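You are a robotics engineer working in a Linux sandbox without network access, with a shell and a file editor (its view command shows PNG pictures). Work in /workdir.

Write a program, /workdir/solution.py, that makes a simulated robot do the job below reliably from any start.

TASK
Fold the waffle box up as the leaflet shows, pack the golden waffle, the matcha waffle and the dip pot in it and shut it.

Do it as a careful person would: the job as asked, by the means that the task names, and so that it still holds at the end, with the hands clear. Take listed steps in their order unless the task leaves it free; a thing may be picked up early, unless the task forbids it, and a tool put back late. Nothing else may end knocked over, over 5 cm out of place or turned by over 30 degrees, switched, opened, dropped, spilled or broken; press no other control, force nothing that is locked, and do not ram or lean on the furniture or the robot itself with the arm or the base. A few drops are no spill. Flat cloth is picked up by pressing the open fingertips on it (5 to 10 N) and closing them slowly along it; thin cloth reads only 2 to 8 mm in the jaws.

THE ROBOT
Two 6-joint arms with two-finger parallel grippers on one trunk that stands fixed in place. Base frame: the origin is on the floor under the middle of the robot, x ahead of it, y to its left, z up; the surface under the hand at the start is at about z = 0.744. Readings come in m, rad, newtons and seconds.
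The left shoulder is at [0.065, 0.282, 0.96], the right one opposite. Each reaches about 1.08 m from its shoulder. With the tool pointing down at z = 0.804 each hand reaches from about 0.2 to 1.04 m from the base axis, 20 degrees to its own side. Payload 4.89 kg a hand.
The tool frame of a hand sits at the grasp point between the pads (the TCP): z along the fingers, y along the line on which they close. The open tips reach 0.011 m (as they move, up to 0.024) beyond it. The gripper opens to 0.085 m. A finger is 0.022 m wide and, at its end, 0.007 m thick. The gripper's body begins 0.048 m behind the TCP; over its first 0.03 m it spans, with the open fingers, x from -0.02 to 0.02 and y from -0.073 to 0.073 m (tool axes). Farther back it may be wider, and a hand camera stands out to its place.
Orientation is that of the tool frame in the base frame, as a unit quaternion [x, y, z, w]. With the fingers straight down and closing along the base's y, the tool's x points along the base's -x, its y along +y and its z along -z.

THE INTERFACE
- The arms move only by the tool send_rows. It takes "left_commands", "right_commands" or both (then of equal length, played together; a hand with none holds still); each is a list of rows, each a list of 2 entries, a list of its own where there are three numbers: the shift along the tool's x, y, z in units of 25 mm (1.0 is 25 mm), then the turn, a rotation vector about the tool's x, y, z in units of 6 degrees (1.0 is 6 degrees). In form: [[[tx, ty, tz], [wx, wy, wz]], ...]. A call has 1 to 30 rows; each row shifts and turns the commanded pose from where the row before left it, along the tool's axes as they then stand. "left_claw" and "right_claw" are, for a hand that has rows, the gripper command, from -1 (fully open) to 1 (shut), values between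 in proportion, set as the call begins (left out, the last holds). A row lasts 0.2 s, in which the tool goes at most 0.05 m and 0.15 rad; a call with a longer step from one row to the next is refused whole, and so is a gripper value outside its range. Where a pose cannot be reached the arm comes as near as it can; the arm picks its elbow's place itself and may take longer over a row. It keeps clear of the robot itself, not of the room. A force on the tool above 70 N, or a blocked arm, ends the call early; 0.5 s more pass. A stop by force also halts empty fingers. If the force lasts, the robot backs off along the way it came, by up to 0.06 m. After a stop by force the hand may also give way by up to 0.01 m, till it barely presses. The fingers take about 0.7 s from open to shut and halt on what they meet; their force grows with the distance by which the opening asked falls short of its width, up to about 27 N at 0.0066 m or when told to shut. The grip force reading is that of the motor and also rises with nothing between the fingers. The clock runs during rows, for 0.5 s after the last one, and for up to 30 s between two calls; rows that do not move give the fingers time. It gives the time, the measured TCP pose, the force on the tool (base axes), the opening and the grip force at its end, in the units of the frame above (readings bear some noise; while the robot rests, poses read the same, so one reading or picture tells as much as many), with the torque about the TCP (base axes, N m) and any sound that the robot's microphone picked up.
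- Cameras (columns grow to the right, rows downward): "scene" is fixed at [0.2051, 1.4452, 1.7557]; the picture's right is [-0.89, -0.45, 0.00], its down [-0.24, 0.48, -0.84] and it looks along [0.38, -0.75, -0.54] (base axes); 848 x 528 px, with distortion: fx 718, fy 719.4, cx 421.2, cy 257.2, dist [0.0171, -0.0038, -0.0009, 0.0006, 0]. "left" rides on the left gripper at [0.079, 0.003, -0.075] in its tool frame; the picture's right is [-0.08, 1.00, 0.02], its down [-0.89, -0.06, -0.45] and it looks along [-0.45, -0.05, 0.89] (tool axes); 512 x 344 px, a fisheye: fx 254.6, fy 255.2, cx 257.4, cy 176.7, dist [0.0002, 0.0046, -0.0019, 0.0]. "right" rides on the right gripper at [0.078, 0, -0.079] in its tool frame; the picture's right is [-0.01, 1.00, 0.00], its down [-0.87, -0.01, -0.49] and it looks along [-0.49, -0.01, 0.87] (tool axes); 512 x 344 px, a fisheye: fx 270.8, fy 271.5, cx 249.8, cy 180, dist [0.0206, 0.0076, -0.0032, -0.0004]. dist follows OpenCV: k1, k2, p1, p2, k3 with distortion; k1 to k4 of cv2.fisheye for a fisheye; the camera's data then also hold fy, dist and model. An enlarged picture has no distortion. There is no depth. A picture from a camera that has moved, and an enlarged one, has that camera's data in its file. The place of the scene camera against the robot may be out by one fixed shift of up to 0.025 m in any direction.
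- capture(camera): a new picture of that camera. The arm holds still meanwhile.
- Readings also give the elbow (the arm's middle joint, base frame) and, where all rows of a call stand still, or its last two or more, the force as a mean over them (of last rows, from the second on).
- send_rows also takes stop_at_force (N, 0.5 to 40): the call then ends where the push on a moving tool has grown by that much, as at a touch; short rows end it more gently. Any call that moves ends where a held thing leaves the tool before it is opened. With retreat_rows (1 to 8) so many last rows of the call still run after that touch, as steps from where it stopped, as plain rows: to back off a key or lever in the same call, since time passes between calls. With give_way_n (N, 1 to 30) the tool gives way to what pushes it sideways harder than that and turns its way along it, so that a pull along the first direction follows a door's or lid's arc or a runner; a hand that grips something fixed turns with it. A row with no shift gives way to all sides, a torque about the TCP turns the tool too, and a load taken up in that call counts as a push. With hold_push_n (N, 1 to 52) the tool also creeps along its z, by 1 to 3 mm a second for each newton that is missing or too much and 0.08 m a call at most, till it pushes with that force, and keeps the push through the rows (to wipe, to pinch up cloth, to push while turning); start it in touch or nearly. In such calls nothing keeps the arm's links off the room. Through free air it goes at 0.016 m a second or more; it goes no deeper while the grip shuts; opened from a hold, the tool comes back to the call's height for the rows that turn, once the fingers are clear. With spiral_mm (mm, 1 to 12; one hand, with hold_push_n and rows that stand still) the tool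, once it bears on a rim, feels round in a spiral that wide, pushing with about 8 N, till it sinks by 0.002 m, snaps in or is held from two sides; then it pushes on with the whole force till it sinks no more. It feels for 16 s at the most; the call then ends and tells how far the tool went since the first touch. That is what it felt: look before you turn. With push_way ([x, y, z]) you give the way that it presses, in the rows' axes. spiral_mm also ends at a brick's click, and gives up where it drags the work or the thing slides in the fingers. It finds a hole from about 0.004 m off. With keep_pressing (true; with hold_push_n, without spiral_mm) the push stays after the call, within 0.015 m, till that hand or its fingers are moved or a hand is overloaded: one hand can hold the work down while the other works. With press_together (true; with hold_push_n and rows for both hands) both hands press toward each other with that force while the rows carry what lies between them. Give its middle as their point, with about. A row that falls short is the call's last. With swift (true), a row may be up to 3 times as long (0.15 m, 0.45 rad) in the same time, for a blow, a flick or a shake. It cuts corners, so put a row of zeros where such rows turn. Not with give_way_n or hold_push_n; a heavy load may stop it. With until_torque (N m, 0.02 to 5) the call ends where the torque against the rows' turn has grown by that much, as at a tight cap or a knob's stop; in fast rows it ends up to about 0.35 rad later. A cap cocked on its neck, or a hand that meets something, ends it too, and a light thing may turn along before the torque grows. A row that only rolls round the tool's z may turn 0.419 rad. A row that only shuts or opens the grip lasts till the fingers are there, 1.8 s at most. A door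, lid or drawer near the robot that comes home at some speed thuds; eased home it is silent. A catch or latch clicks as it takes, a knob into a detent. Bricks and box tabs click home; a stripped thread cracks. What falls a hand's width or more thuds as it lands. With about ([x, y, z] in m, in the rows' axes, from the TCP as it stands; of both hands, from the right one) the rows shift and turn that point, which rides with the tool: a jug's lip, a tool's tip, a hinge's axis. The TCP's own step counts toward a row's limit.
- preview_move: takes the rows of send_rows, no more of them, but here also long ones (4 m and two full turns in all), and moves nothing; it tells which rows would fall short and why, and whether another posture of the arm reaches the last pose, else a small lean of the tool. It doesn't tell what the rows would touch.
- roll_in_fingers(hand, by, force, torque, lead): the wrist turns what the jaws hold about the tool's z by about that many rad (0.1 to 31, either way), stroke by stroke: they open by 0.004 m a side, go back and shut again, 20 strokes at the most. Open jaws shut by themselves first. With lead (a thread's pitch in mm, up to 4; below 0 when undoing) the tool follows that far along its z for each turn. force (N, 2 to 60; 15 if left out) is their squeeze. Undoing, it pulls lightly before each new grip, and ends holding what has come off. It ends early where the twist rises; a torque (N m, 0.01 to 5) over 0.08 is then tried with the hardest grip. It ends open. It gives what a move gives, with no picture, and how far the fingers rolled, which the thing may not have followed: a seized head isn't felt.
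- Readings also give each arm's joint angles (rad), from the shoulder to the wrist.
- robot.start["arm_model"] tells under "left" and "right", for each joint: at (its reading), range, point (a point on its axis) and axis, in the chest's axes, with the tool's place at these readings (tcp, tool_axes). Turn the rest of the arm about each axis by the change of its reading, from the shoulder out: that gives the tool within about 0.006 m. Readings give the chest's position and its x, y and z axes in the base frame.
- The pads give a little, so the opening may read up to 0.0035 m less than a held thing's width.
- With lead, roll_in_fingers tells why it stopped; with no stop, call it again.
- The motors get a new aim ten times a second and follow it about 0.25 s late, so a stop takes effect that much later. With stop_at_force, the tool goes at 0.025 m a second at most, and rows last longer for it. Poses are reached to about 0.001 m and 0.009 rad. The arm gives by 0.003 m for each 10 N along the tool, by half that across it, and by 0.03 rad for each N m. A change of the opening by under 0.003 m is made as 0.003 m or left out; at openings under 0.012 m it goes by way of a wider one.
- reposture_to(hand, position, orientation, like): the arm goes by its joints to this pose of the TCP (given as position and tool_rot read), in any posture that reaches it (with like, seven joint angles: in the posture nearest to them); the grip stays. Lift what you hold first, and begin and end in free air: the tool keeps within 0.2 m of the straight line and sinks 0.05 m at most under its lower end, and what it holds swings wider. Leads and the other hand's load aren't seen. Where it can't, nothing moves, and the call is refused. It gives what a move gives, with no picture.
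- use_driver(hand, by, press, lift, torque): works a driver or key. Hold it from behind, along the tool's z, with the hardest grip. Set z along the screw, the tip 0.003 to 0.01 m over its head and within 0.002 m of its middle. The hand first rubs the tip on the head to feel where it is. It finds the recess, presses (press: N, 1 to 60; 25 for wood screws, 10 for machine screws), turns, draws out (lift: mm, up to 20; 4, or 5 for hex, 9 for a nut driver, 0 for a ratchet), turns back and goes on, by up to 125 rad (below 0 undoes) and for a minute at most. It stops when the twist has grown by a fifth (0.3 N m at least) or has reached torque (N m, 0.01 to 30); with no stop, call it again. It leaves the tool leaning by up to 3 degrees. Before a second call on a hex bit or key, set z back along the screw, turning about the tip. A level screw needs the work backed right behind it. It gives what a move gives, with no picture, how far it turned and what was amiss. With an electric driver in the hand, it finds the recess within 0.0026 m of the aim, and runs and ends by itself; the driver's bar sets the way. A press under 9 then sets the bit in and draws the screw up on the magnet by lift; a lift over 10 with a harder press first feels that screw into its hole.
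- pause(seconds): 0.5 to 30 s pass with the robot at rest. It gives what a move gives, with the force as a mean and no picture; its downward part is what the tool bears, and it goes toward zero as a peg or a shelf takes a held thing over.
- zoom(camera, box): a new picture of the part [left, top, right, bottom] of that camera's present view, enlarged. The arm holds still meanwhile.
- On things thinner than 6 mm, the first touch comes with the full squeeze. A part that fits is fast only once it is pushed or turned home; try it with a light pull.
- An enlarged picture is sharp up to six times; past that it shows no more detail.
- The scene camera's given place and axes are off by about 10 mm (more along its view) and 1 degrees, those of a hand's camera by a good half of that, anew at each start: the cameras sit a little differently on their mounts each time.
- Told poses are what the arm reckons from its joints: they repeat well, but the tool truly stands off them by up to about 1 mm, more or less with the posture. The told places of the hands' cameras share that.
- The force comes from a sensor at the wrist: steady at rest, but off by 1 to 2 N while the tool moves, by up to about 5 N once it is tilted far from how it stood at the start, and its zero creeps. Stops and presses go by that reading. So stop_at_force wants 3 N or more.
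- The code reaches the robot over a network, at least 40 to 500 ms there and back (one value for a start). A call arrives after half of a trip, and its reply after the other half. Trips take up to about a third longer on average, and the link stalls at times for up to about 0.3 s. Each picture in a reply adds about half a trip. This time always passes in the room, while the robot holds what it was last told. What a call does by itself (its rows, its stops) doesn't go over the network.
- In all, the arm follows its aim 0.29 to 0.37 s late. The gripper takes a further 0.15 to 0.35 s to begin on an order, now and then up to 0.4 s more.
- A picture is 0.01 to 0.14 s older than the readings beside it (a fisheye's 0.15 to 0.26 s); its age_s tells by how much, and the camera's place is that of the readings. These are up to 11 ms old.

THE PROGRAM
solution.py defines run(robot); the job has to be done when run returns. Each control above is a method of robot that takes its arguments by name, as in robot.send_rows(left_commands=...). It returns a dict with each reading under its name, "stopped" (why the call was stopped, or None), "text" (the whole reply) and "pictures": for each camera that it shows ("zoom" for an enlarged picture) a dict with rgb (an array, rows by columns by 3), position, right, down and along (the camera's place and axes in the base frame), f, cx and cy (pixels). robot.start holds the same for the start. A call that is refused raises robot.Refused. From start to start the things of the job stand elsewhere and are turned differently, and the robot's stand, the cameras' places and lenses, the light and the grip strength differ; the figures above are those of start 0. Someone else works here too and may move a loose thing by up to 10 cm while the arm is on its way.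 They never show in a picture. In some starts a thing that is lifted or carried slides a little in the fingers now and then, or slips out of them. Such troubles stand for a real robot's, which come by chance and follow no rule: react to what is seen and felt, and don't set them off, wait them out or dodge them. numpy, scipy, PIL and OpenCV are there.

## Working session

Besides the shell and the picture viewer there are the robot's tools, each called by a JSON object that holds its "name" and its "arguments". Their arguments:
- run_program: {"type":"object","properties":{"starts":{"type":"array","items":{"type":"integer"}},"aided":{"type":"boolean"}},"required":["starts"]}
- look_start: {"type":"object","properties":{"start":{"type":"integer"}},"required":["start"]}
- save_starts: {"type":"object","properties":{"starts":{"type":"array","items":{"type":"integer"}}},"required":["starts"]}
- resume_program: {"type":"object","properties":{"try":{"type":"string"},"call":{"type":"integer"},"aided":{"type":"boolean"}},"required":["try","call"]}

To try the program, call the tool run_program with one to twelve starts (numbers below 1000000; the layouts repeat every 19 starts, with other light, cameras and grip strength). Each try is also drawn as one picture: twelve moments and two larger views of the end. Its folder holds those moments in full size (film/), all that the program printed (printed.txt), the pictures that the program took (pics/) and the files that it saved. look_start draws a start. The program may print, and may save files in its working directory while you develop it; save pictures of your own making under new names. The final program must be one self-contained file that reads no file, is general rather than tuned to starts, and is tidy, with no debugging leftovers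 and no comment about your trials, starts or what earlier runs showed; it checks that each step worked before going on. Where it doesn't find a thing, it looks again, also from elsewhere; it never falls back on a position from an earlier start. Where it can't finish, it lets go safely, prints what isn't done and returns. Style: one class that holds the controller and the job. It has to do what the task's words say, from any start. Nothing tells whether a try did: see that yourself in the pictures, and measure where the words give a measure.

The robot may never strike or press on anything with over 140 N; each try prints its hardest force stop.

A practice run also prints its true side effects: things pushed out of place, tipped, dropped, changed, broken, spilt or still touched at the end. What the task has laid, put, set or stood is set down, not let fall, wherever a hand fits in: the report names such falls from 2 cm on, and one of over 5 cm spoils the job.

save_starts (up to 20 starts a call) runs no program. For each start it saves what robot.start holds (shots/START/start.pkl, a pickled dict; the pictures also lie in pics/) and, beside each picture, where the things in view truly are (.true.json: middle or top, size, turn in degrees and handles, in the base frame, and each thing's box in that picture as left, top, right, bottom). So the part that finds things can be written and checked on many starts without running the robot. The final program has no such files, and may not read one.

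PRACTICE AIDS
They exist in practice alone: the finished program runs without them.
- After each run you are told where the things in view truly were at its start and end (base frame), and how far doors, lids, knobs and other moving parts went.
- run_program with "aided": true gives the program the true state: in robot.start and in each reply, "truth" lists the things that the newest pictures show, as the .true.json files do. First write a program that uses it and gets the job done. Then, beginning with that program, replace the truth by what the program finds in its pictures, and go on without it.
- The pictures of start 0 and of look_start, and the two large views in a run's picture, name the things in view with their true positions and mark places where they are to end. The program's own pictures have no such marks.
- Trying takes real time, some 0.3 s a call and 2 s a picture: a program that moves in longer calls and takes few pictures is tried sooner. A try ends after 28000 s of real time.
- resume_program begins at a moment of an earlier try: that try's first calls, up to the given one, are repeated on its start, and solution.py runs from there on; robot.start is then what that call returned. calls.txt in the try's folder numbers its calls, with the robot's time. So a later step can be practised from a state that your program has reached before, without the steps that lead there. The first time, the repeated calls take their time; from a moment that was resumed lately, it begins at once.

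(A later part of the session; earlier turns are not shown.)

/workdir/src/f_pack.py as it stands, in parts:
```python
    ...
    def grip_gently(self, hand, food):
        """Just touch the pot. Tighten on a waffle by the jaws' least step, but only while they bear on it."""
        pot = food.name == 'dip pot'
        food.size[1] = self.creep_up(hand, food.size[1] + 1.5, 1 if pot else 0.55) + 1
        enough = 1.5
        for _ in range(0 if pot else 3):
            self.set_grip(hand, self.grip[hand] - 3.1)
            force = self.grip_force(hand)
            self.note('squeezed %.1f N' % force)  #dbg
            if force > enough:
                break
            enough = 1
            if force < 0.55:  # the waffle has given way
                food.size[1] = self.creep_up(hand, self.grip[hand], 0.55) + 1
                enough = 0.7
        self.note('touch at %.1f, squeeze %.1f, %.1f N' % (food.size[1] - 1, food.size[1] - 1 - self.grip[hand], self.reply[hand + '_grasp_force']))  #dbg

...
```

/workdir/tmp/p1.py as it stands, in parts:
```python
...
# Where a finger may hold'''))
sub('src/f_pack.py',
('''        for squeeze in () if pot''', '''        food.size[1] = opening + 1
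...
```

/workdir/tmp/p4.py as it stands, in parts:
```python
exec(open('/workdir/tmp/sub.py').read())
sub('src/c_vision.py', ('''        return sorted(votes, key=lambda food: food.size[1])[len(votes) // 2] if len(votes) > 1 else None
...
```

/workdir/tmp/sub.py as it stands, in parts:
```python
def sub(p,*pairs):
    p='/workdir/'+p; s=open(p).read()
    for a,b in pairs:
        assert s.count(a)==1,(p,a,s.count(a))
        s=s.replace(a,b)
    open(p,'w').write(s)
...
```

```bash
cd /workdir && python3 - <<'EOF'
exec(open('/workdir/tmp/sub.py').read())
sub('src/f_pack.py',('''        enough = 1.5
        for _ in range(0 if pot else 3):
''','''        for enough in () if pot else (1.2, 0.6, 0.6):
'''),('''            enough = 1
''',''),('''                enough = 0.7
''',''))
EOF
awk '{print}' runs/070_start148/calls.txt | tail -75 | head -30 | cut -c1-220; cat src/a_model.py
```

```text
399 1170.4 s send_rows
400 1172.1 s send_rows
401 1177.2 s send_rows
402 1177.3 s capture
403 1186.0 s send_rows
404 1188.8 s send_rows
405 1188.8 s capture
406 1193.9 s send_rows
407 1197.1 s send_rows
408 1203.0 s send_rows
409 1205.1 s send_rows
410 1206.2 s send_rows
411 1207.3 s send_rows
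412 1208.4 s send_rows
413 1209.5 s send_rows
414 1216.4 s send_rows
415 1220.0 s send_rows
416 1221.3 s send_rows
417 1221.3 s capture
418 1225.0 s send_rows
419 1227.8 s send_rows
420 1229.9 s send_rows
421 1233.6 s send_rows
422 1236.0 s send_rows
423 1239.2 s send_rows
424 1239.3 s capture
425 1248.1 s send_rows
426 1251.6 s send_rows
427 1252.9 s send_rows
428 1254.5 s send_rows
"""Fold a card waffle box, pack two waffles and a dip pot in it and shut it.

Lengths are in mm, angles in degrees and forces in N. Poses are 4 x 4 matrices. A place is
(x, y, z, yaw). The box frame has its origin on the table under the middle of the box's floor,
with y toward the lid and z up.
"""
from contextlib import suppress
from itertools import product
from types import SimpleNamespace

import cv2
import numpy as np
from numpy.linalg import inv, norm
from scipy.optimize import least_squares
from scipy.spatial.transform import Rotation

X, Y, Z = np.eye(3)
DOWN = np.diag([-1.0, 1.0, -1.0])
HANDS = ('left', 'right')
OTHER = {'left': 'right', 'right': 'left'}
MIRROR = {'left': np.array([1.0, -1.0, 1.0]), 'right': np.ones(3)}
ARM_BASE = np.array([60.0, -420.0, 960.0])  # of the right arm; the left one is its mirror image
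TIP = np.array([0.0, 0.0, 24.2])  # middle of the shut fingertips, in the tool frame
OPEN = 85.0
TABLE_GUESS = 744.0
REST_HEIGHT = 1160.0  # a hand at this height is above the leaflet and the counter
LEAFLET_WIDTH, LEAFLET_LENGTH, LEAFLET_SLOPE = 420.0, 304.0, 60.0
FOODS = ('golden waffle', 'matcha waffle', 'dip pot')
POT_HEIGHT, WAFFLE_HEIGHT = 24.0, 21.0
RIM_HEIGHTS = dict(zip(FOODS, (8.0, 8.0, POT_HEIGHT)))  # where each food is widest
PACKING_SPAN = 80.0  # the lid's wings come down this far to either side of the box's middle
FRONT, BACK = ('front wall', 'wall top', 'inner wall'), ('back wall', 'lid', 'flap')
ROLLED = (89.5, 81, 98)  # the front's angles once its tabs are home
# Where a finger may hold the box down, and how hard.
ON_FLOOR = SimpleNamespace(spots=np.array([*product((-25, 0, 25), (-35, 0, 35), (3,))]), force=50)
ON_LID = SimpleNamespace(spots=np.array([*product((-25, 0, 25), (175, 200, 220), (3,))]), force=50)
ON_WALL = SimpleNamespace(spots=np.array([*product((-50, 0, 50), (-75,), (56.5,))]), force=20)
GRIPS = np.array([*product(range(0, 51, 10), (0, -4, 4), (0, 180))])  # lean, cant and roll of a hand on a food
FLAT_FOCUS, FLAT_MIDDLE = 200, np.array([300, 200])  # pixels, of a hand's view without distortion


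def cos(angle):
    return np.cos(np.radians(angle))


def sin(angle):
    return np.sin(np.radians(angle))


def vec(*values):
    return np.array(values, float)


def unit(v):
    return v / norm(v, axis=-1, keepdims=True)


def heading(v):
    return np.degrees(np.arctan2(v[..., 1], v[..., 0]))


def wrap(angle, period=360):
    return (angle + period / 2) % period - period / 2


def turn(axis, angle):
    return cv2.Rodrigues(axis * (np.radians(angle) / norm(axis)))[0]


def rigid(position, rotation=np.eye(3)):
    pose = np.eye(4)
    pose[:3, :3], pose[:3, 3] = rotation, position
    return pose


def level(place):
    return rigid(place[:3], turn(Z, place[3]))


def apply(pose, points):
    return points @ pose[:3, :3].T + pose[:3, 3]


def tool(point, rotation, spot=TIP):
    """The tool pose that puts this spot of the tool at the point."""
    return rigid(point - rotation @ spot, rotation)


def tip_length(width):
    """How far the fingertips reach beyond the TCP at this opening."""
    return np.sqrt(57.5 ** 2 - (width / 2 - 5.7) ** 2) - 33


def fingertip(point, normal, rotation):
    """The pose in which the shut fingers just touch a face with this normal, over the point."""
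    return tool(point + normal * (abs(normal @ rotation[:, :2]) @ (11, 7)), rotation)


def working_spot(way, width):
    """The lowest point of the shut fingers' middle, or of the outer pad when they are open."""
    return np.r_[np.clip(-20 * way.grip[2, :2], -1, 1) * (11, 7), tip_length(width)] + way.grip[0] * width / 2


def stroke(way, rows, width=0):
    """Tool poses for rows of (distance outside a crease, height, outward tilt of the hand)."""
    return [way.frame @ tool(vec(out, 0, up), turn(Y, tilt) @ way.grip, working_spot(way, width))
            for out, up, tilt in rows]


def chain(*links):
    """(distance outside a crease, height) at the end of links of (length, angle) from it."""
    return sum((length * vec(cos(angle), sin(angle)) for length, angle in links), vec(0, 1.5))


def lifting(depth, angle, preload=4.5):
    """The stroke row that keeps a pad pressed on the edge of a panel of this depth, at this angle."""
    radius = depth - np.interp(angle, (55, 80, 105), (preload, 4.5, 10))
    return *chain((radius, angle), (1.5, angle - 90), (np.interp(angle, (0, 90), (0.8, 1.3)), -90)), 6


def scooping(lengths, bends):
    """Stroke rows that keep a fingertip under the end of a chain of panels as it bends through these angles."""
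    steps = np.cumsum(np.concatenate([np.linspace(a, b, 7) for a, b in zip(bends, bends[1:])]), axis=1)
    return [(*chain(*zip(lengths, angles), (1.5, angles[-1] - 90)), 55) for angles in steps]


def blank_panels():
    """Each panel's parent and its outline on the flat blank; the first edge is its crease.

    The floor and the back wall both take their angles from the table, about the crease between them.
    From a floor that is tipped up, the back wall may slope down to a lid that lies flat.
    """
    def both(*half):
        return [(-half[0][0], half[0][1]), *half, *[(-x, y) for x, y in half[:0:-1]]]

    panels = {
        'floor': (None, both((91.5, 76.5), (91.5, -76.5))),
        'front wall': ('floor', both((92.6, -76.5), (92.6, -129.6))),
        'wall top': ('front wall', both((92.6, -129.6), (92.6, -136.3))),
        'inner wall': ('wall top', both((88.5, -136.3), (85.5, -187.7), (67, -187.7), (65, -190.8),
                                        (36, -190.8), (34, -187.7))),
        'back wall': (None, both((91, 76.5), (91, 129.7))),
        'lid': ('back wall', both((86.8, 129.7), (86.8, 272.6))),
        'flap': ('lid', both((81.3, 272.6), (69.8, 316.5))),
    }
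    side = [(91.5, -73.3), (91.5, 73.3), (143.5, 73.3), (143.5, -73.3)]
    ear = [(94.2, 73.3), (142, 73.3), (142, 113.5), (132.2, 133.2), (94.2, 133.2)]
    wing = [(86.8, 265.3), (86.8, 136), (95, 137.5), (104.3, 143.2), (113, 152.8), (122, 166.5),
            (130.8, 184.5), (130.8, 248)]
    for word, sx in (('left', -1), ('right', 1)):
        panels[word + ' side'] = ('floor', side * vec(sx, 1))
        panels[word + ' front ear'] = (word + ' side', ear * vec(sx, -1))
        panels[word + ' back ear'] = (word + ' side', ear * vec(sx, 1))
        panels[word + ' wing'] = ('lid', wing * vec(sx, 1))
    made = {}
    for name, (parent, outline) in panels.items():
        corners = np.c_[outline, np.full(len(outline), 1.5)]
        out = unit(np.cross(corners[1] - corners[0], Z))
        sense = np.sign((corners.mean(0) - corners[0]) @ out)
        rim, normals = [], []
        for a, b in zip(corners, np.roll(corners, -1, 0)):
            count = int(norm(b - a) / 4.5)
            rim += [a + (b - a) * (k + 0.5) / count for k in range(count)]
            normals += [-sense * unit(np.cross(b - a, Z))] * count
        mask = cv2.fillPoly(np.zeros((700, 700), np.uint8), [np.int32(corners[:, :2] + 350.5)], 1)
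        made[name] = SimpleNamespace(parent=parent, corners=corners, hinge=corners[:2].mean(0),
                                     out=sense * out, axis=sense * np.cross(out, Z), rim=np.array(rim),
                                     normals=np.array(normals), mask=mask > 0)
    for panel in made.values():
        panel.cut = np.all([norm(panel.rim - a, axis=1) + norm(panel.rim - b, axis=1) > norm(a - b) + 1e-6
                            for a, b, *_ in (other.corners for other in made.values())], 0)
    return made


PANELS = blank_panels()
HOLDS = [tool(0, turn(Z, bearing) @ turn(Y, tilt) @ turn(Z, roll) @ DOWN, TIP - 11 * cos(roll) * X)
         for bearing, tilt, roll in product(range(0, 360, 30), (20, 30, 40, 50), (0, 180))]


def panel_poses(box, angles):
    """What takes each panel from the flat blank to where it is at these fold angles."""
    sag = min(0, max(angles.get('back wall', 0), -angles.get('floor', 0)))
    poses = {None: box @ rigid(-53.2 * sin(sag) * Z)}
    for name, panel in PANELS.items():
        rotation = turn(panel.axis, angles.get(name, 0) - sag * (name == 'lid'))
        poses[name] = poses[panel.parent] @ tool(panel.hinge, rotation, panel.hinge)
    del poses[None]
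    return poses


def wrist_axes(position, z):
    """Wrist centre, outward and sideways axes of the arm's plane, and the last link's axis."""
    wrist = position - 242 * z
    v = wrist - ARM_BASE
    pan = heading(v) - np.degrees(np.arcsin(134 / np.maximum(norm(v[:, :2], axis=1), 135)))
    out = np.c_[cos(pan), sin(pan), 0 * pan]
    side = np.cross(Z, out)
    return wrist, out, side, unit(np.cross(z, side))


def stances(hand, poses):
    """Poses as (position, direction of the fingers, roll of the last joint)."""
    x, z, position = (poses[:, :3, k] * MIRROR[hand] for k in (0, 2, 3))
    back = -wrist_axes(position, z)[3]
    roll = np.degrees(np.arctan2((np.cross(back, x) * z).sum(1), (back * x).sum(1)))
    return np.c_[poses[:, :3, 3], poses[:, :3, 2], roll]


def stance_poses(hand, rows):
    z, roll = unit(rows[:, 3:6]) * MIRROR[hand], rows[:, 6:]
    back = -wrist_axes(rows[:, :3] * MIRROR[hand], z)[3]
    x, z = (back * cos(roll) + np.cross(z, back) * sin(roll)) * MIRROR[hand], z * MIRROR[hand]
    poses = np.tile(np.eye(4), (len(rows), 1, 1))
    poses[:, :3] = np.stack([x, np.cross(z, x), z, rows[:, :3]], 2)
    return poses


def arm_shape(hand, poses, width, load=()):
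    """Balls round the arm at each pose (the fingers' first), and what it has to spare in reach."""
    poses = np.reshape(poses, (-1, 4, 4))
    z, position = (poses[:, :3, k] * MIRROR[hand] for k in (2, 3))
    wrist, out, side, link = wrist_axes(position, z)
    knuckle = wrist - 100 * link
    cuff = knuckle - 127 * side
    far, high = ((cuff - ARM_BASE) * out).sum(1), cuff[:, 2] - ARM_BASE[2]
    span = np.hypot(far, high)
    rise = np.arctan2(high, far) + np.arccos(np.clip((26961 + span ** 2) / (850 * span), -1, 1))
    elbow = ARM_BASE + 425 * (np.cos(rise)[:, None] * out + np.sin(rise)[:, None] * Z) + 7 * side
    tip, half = tip_length(width), width / 2
    gripper = [((0, s * (half + 4), tip - 8), (0, s * (half + 12), tip - 36), 12, 3) for s in (-1, 1)]
    gripper += [((0, s * (half + 17), tip - 53), (0, s * (47 + half / 4), tip - 90), 17, 3) for s in (-1, 1)]
    gripper += [((0, -17, -80), (0, 17, -80), 29, 2), ((-40, 0, -112), (-40, 0, -95), 21, 2),
                ((0, 0, -112), (0, 0, -130), 40, 2), ((55, 0, -112), (82, 0, -99), 20, 2), *load]
    arm = [(position - 155 * z, wrist - 28 * z, 42, 5), (wrist + 10 * link, knuckle - 28 * link, 43, 5),
           (knuckle, cuff - 35 * side, 43, 6), (cuff, elbow, 43, 11), (elbow, elbow + 160 * side, 70, 3),
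           (elbow + 131 * side, ARM_BASE + 150 * side, 60, 8)]
    local = np.concatenate([np.linspace(a, b, n) for a, b, _, n in gripper])
    centres = [local @ poses[:, :3, :3].transpose(0, 2, 1) + poses[:, None, :3, 3]]
    centres += [np.linspace(a, b, n, axis=1) * MIRROR[hand] for a, b, _, n in arm]
    radii = np.concatenate([[radius] * n for _, _, radius, n in gripper + arm])
    spare = np.minimum(np.minimum(810 - span, span - 200), 2 * (172 - abs(stances(hand, poses)[:, 6])))
    return SimpleNamespace(centres=np.concatenate(centres, 1), radii=radii, spare=spare)


def arm_gaps(shape, other):
    """The least distance from each pose of one arm to any pose of the other."""
    a, b = shape.centres, other.centres.reshape(-1, 3)
    squares = (a * a).sum(2)[..., None] + (b * b).sum(1) - 2 * a @ b.T
    gaps = np.sqrt(np.maximum(squares, 0)) - np.tile(other.radii, len(other.centres))
    return (gaps.min(2) - shape.radii).min(1)


def block_gaps(points, blocks):
    """The distance of each point from the nearest block, given as (pose, half sizes)."""
    gaps = np.full(points.shape[:-1], 1e3)
    for pose, half in blocks:
        beyond = abs((points - pose[:3, 3]) @ pose[:3, :3]) - half
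        gaps = np.minimum(gaps, norm(np.maximum(beyond, 0), axis=-1) + np.minimum(beyond.max(-1), 0))
    return gaps


def project(lens, eye, points):
    """Pixels of points, for a camera with this lens at the pose eye."""
    x, y, z = np.moveaxis((points - eye[:3, 3]) @ eye[:3, :3], -1, 0)
    k = lens.get('dist')
    if lens.get('model') == 'fisheye':
        radius = np.hypot(x, y) + 1e-9
        theta = np.minimum(np.arctan2(radius, z), 1.4)
        scale = theta * np.polyval([k[3], k[2], k[1], k[0], 1], theta ** 2) / radius
        u, v = x * scale, y * scale
    else:
        u, v = (np.clip(c / np.maximum(z, 1), -1.5, 1.5) for c in (x, y))
        if k is not None:
            r2 = u * u + v * v
            scale = np.polyval([k[4], k[1], k[0], 1], r2)
            u, v = (u * scale + 2 * k[2] * u * v + k[3] * (r2 + 2 * u * u),
                    v * scale + 2 * k[3] * u * v + k[2] * (r2 + 2 * v * v))
    return np.stack([lens['f'] * u + lens['cx'], lens.get('fy', lens['f']) * v + lens['cy']], -1)


def flat_pixels(points):
    """Pixels without distortion of points in a camera's frame."""
    return FLAT_FOCUS * points[:, :2] / np.maximum(points[:, 2:], 10) + FLAT_MIDDLE


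def sample(image, pixels):
    """The image's values between its pixels."""
    grid = np.float32(pixels).reshape(-1, pixels.shape[-2], 2)
    values = cv2.remap(image, grid, None, cv2.INTER_LINEAR, borderMode=cv2.BORDER_REPLICATE)
    return values.reshape(pixels.shape[:-1] + image.shape[2:])


class WaffleBoxJob:
    """The controller and the job. A step that goes wrong raises RuntimeError."""

    def __init__(self, robot):
        self.robot = robot
        self.reply = robot.start
        self.aim = {hand: self.pose(hand) for hand in HANDS}
        self.grip = {hand: self.width(hand) for hand in HANDS}
        self.tare = {hand: np.zeros(3) for hand in HANDS}
        self.lens, self.mount = {}, {}
        self.trim = {camera: np.eye(4) for camera in HANDS + ('scene',)}
        self.place = vec(0, 0, TABLE_GUESS, 0)
        self.angles = dict.fromkeys(PANELS, 0)
        self.corner = None  # the table's front right corner, with x into the table
        self.leaflet = None  # the middle of the leaflet's lower edge, with x to its back
        self.foods = {}  # those on the table, with their places in the base frame
        self.packed = {}  # those in the box, with their places in its frame
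        self.clicks = 0  # how many tabs were heard to go home
        self.carried = None  # the size of the food in the moving hand, and its pose in the tool frame
        self.subject = None  # what the present step works on
        self.retries = 0  # how often the present step has gone wrong
        self.holder = None  # the hand that holds the box down, and the spots that it stands among

    @property
    def box(self):
        return level(self.place)

    @property
    def far(self):
        """1 if the box's x axis points away from the robot, with the lid on the left; else -1."""
        return np.sign(self.box[:2, 0] @ self.place[:2])

    @property
    def near(self):
        """Which side of the box is nearer to the robot."""
        return 'left' if self.far > 0 else 'right'
```

View /workdir/runs/070_start148/film.png

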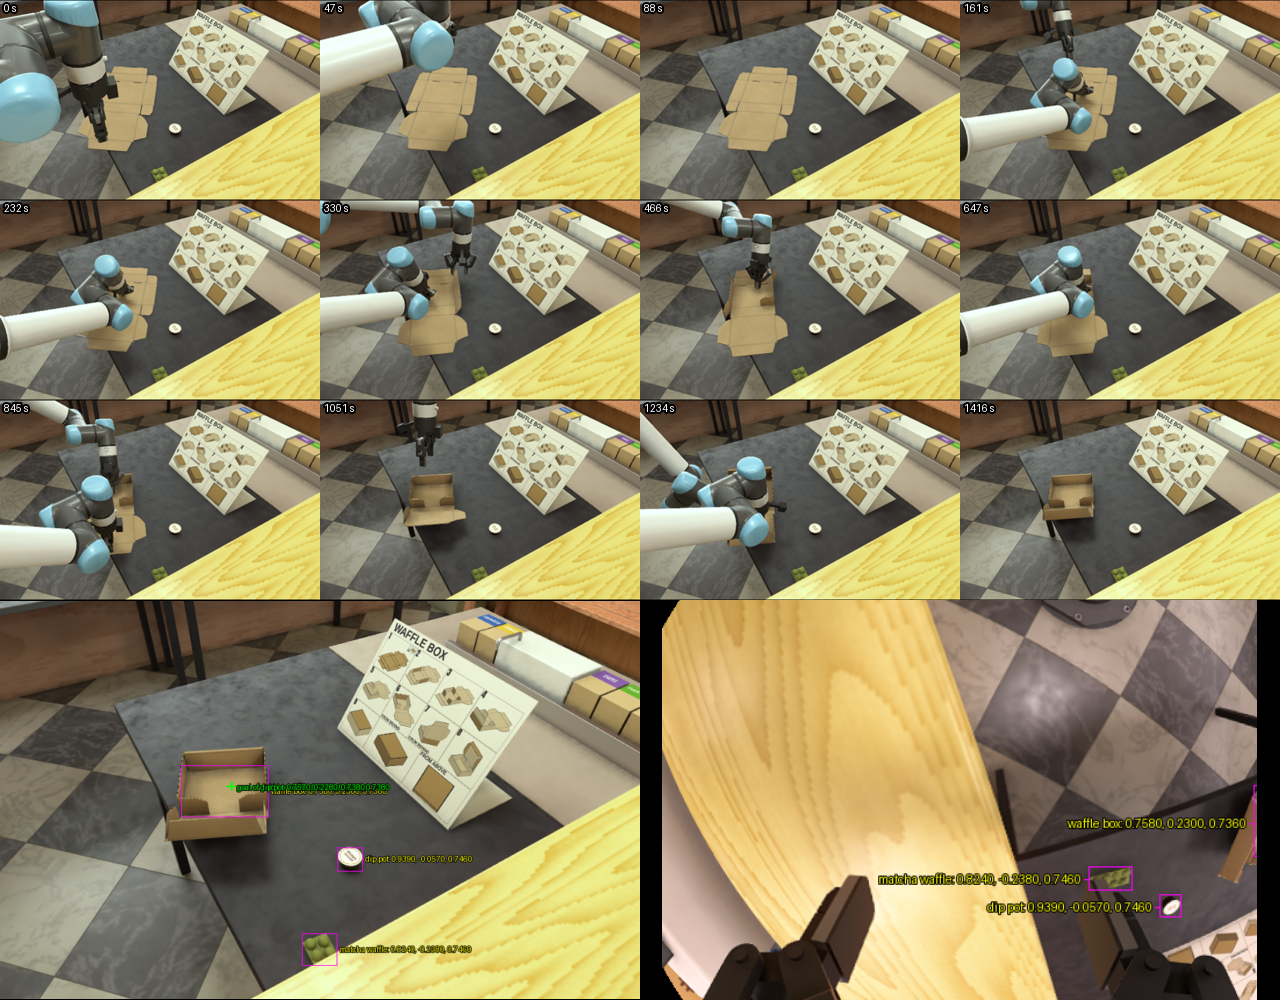

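```bash
cd /workdir && head -30 runs/070_start148/log.txt | grep -v " view " | cut -c1-200; echo; head -30 runs/067_start110/log.txt | grep -v " view " | cut -c1-200; cat src/dbg.py | cut -c1-220; cat tmp/dryrobot.py | cut -c1-200 | head -90
```

```text
0 spot_blank (np.float32(0.5250621), array([814., 230., 744., 156.]))
25 fit_box share 0.89 n 1377 [808.8 231.6 734.8 155.5] true-est [ 0.  -0.4 -0.3] yaw -0.5 t0 
25 room [ 768.  -506.8  734.8   11. ] [1123.5  163.6  734.8   11.4]
53 fit_box share 0.83 n 2619 [808.9 231.5 736.9 155.4] true-est [ 0.1 -0.5 -2.4] yaw -0.4 t0 
53 room [ 818.2 -760.   736.9   11. ] [1125.   161.6  736.9   11.8]
81 fit_box share 0.83 n 3613 [809.1 231.8 736.2 155.4] true-est [ 0.2 -0.2 -1.7] yaw -0.4 t0 
109 fit_box share 0.81 n 4319 [809.  231.8 735.9 155.4] true-est [ 0.1 -0.2 -1.4] yaw -0.4 t0 
109 foods d: true-est [ 0.7 -1.5 -0.9] yaw 4 t0 [46 46 23] m: true-est [ 1.5  1.3 -0.9] yaw -1 t0 [95 44 21] g: true-est [ 2.5 -0.3 -0.9] yaw -2 t0 [95 44 21]
109 STEP fold_up right side
109 team left room 25 cost 0 hold 1
125 resync left [0.8 0.5 1.3] 0.007
145 press r at [ 0.1 25.6  7.4] err [-2.6 -2.4 30.7] F [ 0.2 -0.2 47.2] w0.0  true-est [ 0.1 -0.2 -1.4] yaw -0.4 t0
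150 resync left [0.9 1.3 0. ] 0.013

0 spot_blank (np.float32(0.57717234), array([810., 230., 744., 156.]))
26 fit_box share 0.91 n 1426 [808.3 231.7 735.3 155.3] true-est [-0.6 -0.5 -0.8] yaw -0.3 t0 
26 room [ 762.8 -488.2  735.3   11. ] [1122.   160.6  735.3   11.4]
57 fit_box share 0.87 n 2637 [808.1 231.7 734.9 155.4] true-est [-0.7 -0.7 -0.4] yaw -0.4 t0 
57 room [ 764.6 -487.9  734.9   11. ] [1123.5  160.6  734.9   11.8]
81 fit_box share 0.84 n 3654 [808.2 231.8 734.3 155.4] true-est [-0.7 -0.5  0.2] yaw -0.4 t0 
123 fit_box share 0.81 n 4406 [808.2 231.8 734.3 155.4] true-est [-0.6 -0.5  0.2] yaw -0.4 t0 
123 foods d: true-est [-0.5 -2.7  0.7] yaw 49 t0 [46 46 23] m: true-est [5.5 1.7 0.7] yaw -2 t0 [95 44 21] g: true-est [ 1.5 -1.1  0.7] yaw 0 t0 [95 44 21]
123 STEP fold_up right side
123 team left room 25 cost 0 hold 1
160 press r at [ 0.9 25.2  8.2] err [-1.6 -3.5 32.4] F [ 0.6 -0.4 46.3] w0.0  true-est [-0.6 -0.5  0.2] yaw -0.4 t0
166 box 0.83 0.83 0.83 true-est [-1.2 -1.5  0.2] yaw -0.4 t0 
183  sw l [58.   8.6] F [-0.6 -0.5]  H [ 1.  -0.5 46.2]  [-1.2 -1.5  0.2] yaw -0.4 t0


import pickle, time, traceback
np.set_printoptions(suppress=True, linewidth=200, precision=1)
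_f = open("log.txt", "w"); VERBOSE = True
def _note(s, *a): print('%.0f' % s.reply.get('time_s', 0), *a, file=_f, flush=True)
def _heard(s):
    ex = [l for l in s.reply['text'].split('\n') if l and not l.startswith(('left_', 'right_', 'chest', 'time_s', 'stops so')) and 'joints allow' not in l]
    if ex: s.note('>>', [e[:150] for e in ex])
def _truth(s, name, r=None):
    for t in (r or s.reply).get('truth', []):
        if t['name'] == name: return t
def _box_error(s):
    t = s.truth('waffle box')
    if not t: return ''
    return 'true-est %s yaw %.1f t%g' % (apply(inv(s.box), np.array(t['centre']) * 1e3) - 1.5 * Z, wrap(t['yaw'] - s.place[3]), t['tilt'])
def _true_angles(s):
    return ' '.join(''.join(w[0] for w in t['name'].split()[2:]).upper() + '=%g' % t['now'] for t in sorted(s.reply.get('truth', []), key=lambda t: t['name']) if 'now' in t and abs(t['now'] - s.last.get(t['name'], 0)) > 
def _log(s, tag, h, spot=TIP):
    s.note(tag, h[0], 'at', s.spot(h, spot), 'err', (s.pose(h) - s.aim[h])[:3, 3] @ s.box[:3, :3], 'F', s.force(h), 'w%.1f' % s.width(h), s.true_angles(), s.box_error())
def _keep(s, view):
    s.kept = getattr(s, 'kept', 0) + 1
    state = {k: v for k, v in s.__dict__.items() if k not in ('robot', 'reply', 'lens', 'mask')}
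    v = dict(view.__dict__); v.pop('rgb'); v['lens'] = dict(v['lens'])
    pickle.dump((v, state, s.reply.get('truth')), open('view%03d.pkl' % s.kept, 'wb'))
    s.note('view', s.kept, view.camera)
for _k, _v in dict(note=_note, heard_log=_heard, truth=_truth, box_error=_box_error, true_angles=_true_angles, log=_log, keep=_keep, last={}).items():
    setattr(WaffleBoxJob, _k, _v)

def run(robot):
    s = WaffleBoxJob(robot)
    if 'STATE_' in globals():
        import base64, zlib
        s.__dict__.update(pickle.loads(zlib.decompress(base64.b64decode(STATE_)))); s.angles = {**dict.fromkeys(PANELS, 0), **s.angles}; s.retries = 0; s.pause(0.5)
        if s.holder: s.holder.hold = next((h for h in (ON_LID, ON_WALL) if hasattr(s.holder, 'hold') and np.array_equal(h.spots, s.holder.hold.spots)), ON_FLOOR)
    try: trial(s)
    except Exception as e: s.note('EXC', repr(e), [(f.name, f.lineno) for f in traceback.extract_tb(e.__traceback__)[2:]])
ROOMS_=[[[749.0, 220.0, 744.0, -37.0], [636.7, -574.4, 744.0, 2.0], [995.9, 163.4, 744.0, -13.8]], [[839.0, 11.0, 741.0, 169.0], [593.5, -650.4, 741.0, 1.0], [1024.9, -15.9, 741.0, -9.1]], [[812.0, 155.0, 748.0, 7.0], [9
def true_foods(s,r=None):
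    for n in FOODS:
        t=s.truth(n,r)
        if t: s.foods[n]=SimpleNamespace(name=n,place=vec(t['centre'][0]*1e3,t['centre'][1]*1e3,t['foot_top_z'][0]*1e3,t['yaw']),size=np.array(t['size'])*1e3)
def true_place(s):
    t=s.truth('waffle box'); s.place=np.r_[np.array(t['centre'])*1e3-1.5*Z,t['yaw']]; s.place[:3]=apply(s.box,.8*Y)
def cheat(s):
    for h in HANDS: s.view(h,s.robot.start['pictures'][h])
    true_place(s); true_foods(s)
    _,s.corner,s.leaflet=map(np.array,min(ROOMS_,key=lambda r:norm(r[0][:2]-s.place[:2])+abs(wrap(r[0][3]-s.place[3]))))
    s.corner[2]=s.leaflet[2]=s.place[2]
def _trace(s, way, w):
    s.note(' sw', way.hand[0], s.reached(way, w), 'F', s.load(way), s.true_angles(), *(['H', s.force(s.holder.hand), s.box_error()[8:]] if VERBOSE and s.holder else []))
def truth_angles(s, r=None):
    out = {}
    for t in (r or s.reply).get('truth', []):
        if 'now' in t: out[t['name'][11:].replace('lid wing', 'wing').replace('lid flap', 'flap')] = t['now']
    return out
def _angle_error(s, names):
    a = truth_angles(s)
    return ' '.join('%s %.0f/%s' % (''.join(w[0] for w in n.split()).upper(), s.angles[n], '%.0f' % a[n] if n in a else '?') for n in names)
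WaffleBoxJob.angle_error = _angle_error
def _food_error(s, name, pose):
    t = s.truth(name)
    if not t: return name[0] + ':?'
    return '%s: true-est %s yaw %.0f t%g %s' % (name[0], apply(inv(pose), np.r_[t['centre'][:2], t['foot_top_z'][0]] * 1e3), wrap(t['yaw'] - heading(pose[:, 0]), 180), t['tilt'], np.int32(np.array(t['size']) * 1e3 + .5))
WaffleBoxJob.food_error = _food_error
WaffleBoxJob.trace = _trace
def why(s, ways, n=2):
    table, *room = s.room_blocks(); out = []
    for h in HANDS:
      for w in [w for w in s.rank(ways, s.card_blocks()) if w.hand == h][:n]:
        g = lambda b, k: (block_gaps(w.shape.centres[:, k:], b) - w.shape.radii[k:])
        f = lambda a, k=0: '%.0f@%s' % (a.min(), ','.join(str(i + (k if j else 0)) for j, i in enumerate(np.unravel_index(a.argmin(), a.shape))))
        out.append('%s c%.0f: sp %s leaf %s ctr %s tab %s card %s' % (w.hand[0], w.cost, f(w.shape.spare), f(g(room[:1], 0)), f(g(room[1:], 0)), f(g([table], 6), 6), f(g(s.card_blocks(), 12), 12)))
    return '\n    ' + '\n    '.join(out) + '\n'
import os,sys,pickle,json,time,types
os.chdir('/workdir/tmp'); exec(open('/workdir/solution.py').read())
class Dry:
    class Refused(Exception): pass
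    def __init__(s,i):
        s.start=pickle.load(open(f'/workdir/shots/{i}/start.pkl','rb'))
        T={}
        for c in ['scene','left','right']:
            for t in json.load(open(f'/workdir/shots/{i}/pics/000_{c}.true.json'))['things']: T[t['name']]=t
        s.start['truth']=list(T.values()); s.r=dict(s.start); s.r['text']=''; s.r['stopped']=None; s.calls=0
    def send_rows(s,**k):
        r=dict(s.r); s.calls+=1
        for h in HANDS:
            if h+'_commands' in k:
                p=np.array(r[h+'_position']); R=Rotation.from_quat(r[h+'_tool_rot'])
                for t,w in k[h+'_commands']:
                    assert norm(t)<=2 and norm(w)*6<=8.59
                    p=p+R.apply(t)*.025; R=R*Rotation.from_rotvec(np.radians(6)*np.array(w))
                r[h+'_position']=p; r[h+'_tool_rot']=R.as_quat(); n=len(k[h+'_commands'])
                if h+'_claw' in k: r[h+'_gripper_width']=(1-k[h+'_claw'])*.0425
        r['time_s']+=n*.2+.8; s.r=r; return r
    def pause(s,seconds): s.r['time_s']+=seconds; return s.r
    def capture(s,camera):
        p=dict(s.start['pictures'][camera])
        if camera!='scene':
            T=[rigid(r[camera+'_position'],Rotation.from_quat(r[camera+'_tool_rot']).as_matrix()) for r in (s.start,s.r)]; T=T[1]@inv(T[0])
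            p['position']=apply(T,np.array(p['position']))
            for k in ('right','down','along'): p[k]=T[:3,:3]@p[k]
        return {'pictures':{camera:p}}
def topmap(s,views,extra=()):
    g=s.table_grid(); acc=np.zeros(g.shape); n=np.zeros(g.shape[:2])+1e-6
    for v in views:
        m=s.in_sight(v,g); acc+=sample(v.rgb,project(v.lens,v.eye,g))*m[...,None]; n+=m
    im=np.uint8(np.clip(acc/n[...,None]*1.2,0,255))[:,:,::-1].copy()
    def poly(P,c,cl=False): cv2.polylines(im,[np.int32((P[:,:2]-g[0,0,:2])/4*16)],cl,c,1,cv2.LINE_AA,4)
    if s.corner is not None: poly(apply(level(s.corner),vec((600,0,0),(0,0,0),(0,1200,0))),(0,0,255))
    if s.leaflet is not None: poly(apply(level(s.leaflet),vec((60,210,0),(0,210,0),(0,-210,0),(60,-210,0))),(255,0,0))
    for f in s.foods.values(): poly(apply(level(f.place),vec((1,1,0),(1,-1,0),(-1,-1,0),(-1,1,0))*f.size/2),(255,255,0),True)
    for pl in extra:
        for p in PANELS.values(): poly(apply(level(pl),p.corners),(0,255,0),True)
    return im.transpose(1,0,2)[::-1,::-1][40:280,30:460].copy()
def mosaic(ims,c,name='m0.png'):
    ims=list(ims)
    while len(ims)%c: ims.append(ims[0]*0)
    cv2.imwrite(name,np.vstack([np.hstack(ims[k:k+c]) for k in range(0,len(ims),c)]))
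def load(run,k):
    v,state,truth=pickle.load(open(f'/workdir/runs/{run}/view%03d.pkl'%k,'rb'))
    v=SimpleNamespace(**v); v.rgb=np.float32(v.lens['rgb']); return v,state,truth
def restore(run,k):
    v,state,truth=load(run,k); s=WaffleBoxJob(Dry(0)); s.__dict__.update(state); s.reply=dict(truth=truth or [],time_s=0); s.note=print; s.keep=lambda v:0; return s,v
ROOMS=pickle.load(open('/workdir/tmp/rooms.pkl','rb'))
def job(i,quiet=True):
    s=WaffleBoxJob(Dry(i)); s.keep=lambda v:0; s.note=(lambda *a:0) if quiet else print
    for h in HANDS: s.view(h)
    s.place,s.corner,s.leaflet=[np.array(a,float) for a in ROOMS[i%19]]
    t=s.truth('waffle box'); s.place=np.r_[np.array(t['centre'])*1e3-1.5*Z,t['yaw']]
    for n in FOODS:
        t=s.truth(n)
        if t: s.foods[n]=SimpleNamespace(name=n,place=vec(t['centre'][0]*1e3,t['centre'][1]*1e3,s.place[2],t['yaw']),size=np.array(t['size'])*1e3)
    return s
def sketch(s,extra=(),text='',arms=()):
    im=np.full((250,380,3),40,np.uint8)
    px=lambda P:np.int32(np.c_[(950-P[:,1])/4.5,(1300-P[:,0])/4.5]*16)
    def poly(P,c,cl=False): cv2.polylines(im,[px(P)],cl,c,1,cv2.LINE_AA,4)
    poly(apply(level(s.corner),vec((700,0,0),(0,0,0),(0,1200,0),(700,1200,0))),(0,0,255),True)
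    poly(apply(level(s.leaflet),vec((150,210,0),(0,210,0),(0,-210,0),(150,-210,0))),(255,255,255),True)
    for n,f in s.foods.items(): poly(apply(level(f.place),vec((1,1,0),(1,-1,0),(-1,-1,0),(-1,1,0))*f.size/2),{'g':(0,160,255),'m':(0,200,100),'d':(255,255,255)}[n[0]],True)
    for pl,c in [(s.place,(120,160,200))]+[(e,(0,255,0)) for e in extra]:
        for p in PANELS.values(): poly(apply(level(pl),p.corners),c,True)
    for a in arms:
        for c,r in zip(a.centres[0],a.radii): cv2.circle(im,tuple(int(v) for v in px(c[None])[0]),int(r/4.5*16),(255,200,100),1,cv2.LINE_AA,4)
    for h in HANDS: poly(ARM_BASE*MIRROR[h]+927*np.c_[cos(np.arange(-90,91,5)),sin(np.arange(-90,91,5)),np.zeros(37)],(90,90,90))
    cv2.putText(im,text,(3,243),0,.45,(255,255,255),1,cv2.LINE_AA); im[:,-1]=im[-1]=150
    return im
def overlay(s,v,k=3,col=(0,255,0),im=None):
    if im is None: im=cv2.resize(np.uint8(np.clip(v.rgb*1.15,0,255))[...,::-1],None,fx=k,fy=k,interpolation=cv2.INTER_CUBIC)
    poses=panel_poses(s.box,s.angles)
    for n,p in PANELS.items():
        P=apply(poses[n],p.rim)
        for q in project(v.lens,v.eye,P): cv2.circle(im,tuple(np.int32(((q+.5)*k-.5)*16).tolist()),16,col,-1,cv2.LINE_AA,4)
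    return im
def truly(s,truth):
    s.reply['truth']=truth; true_place(s); s.angles.update(truth_angles(s))
```

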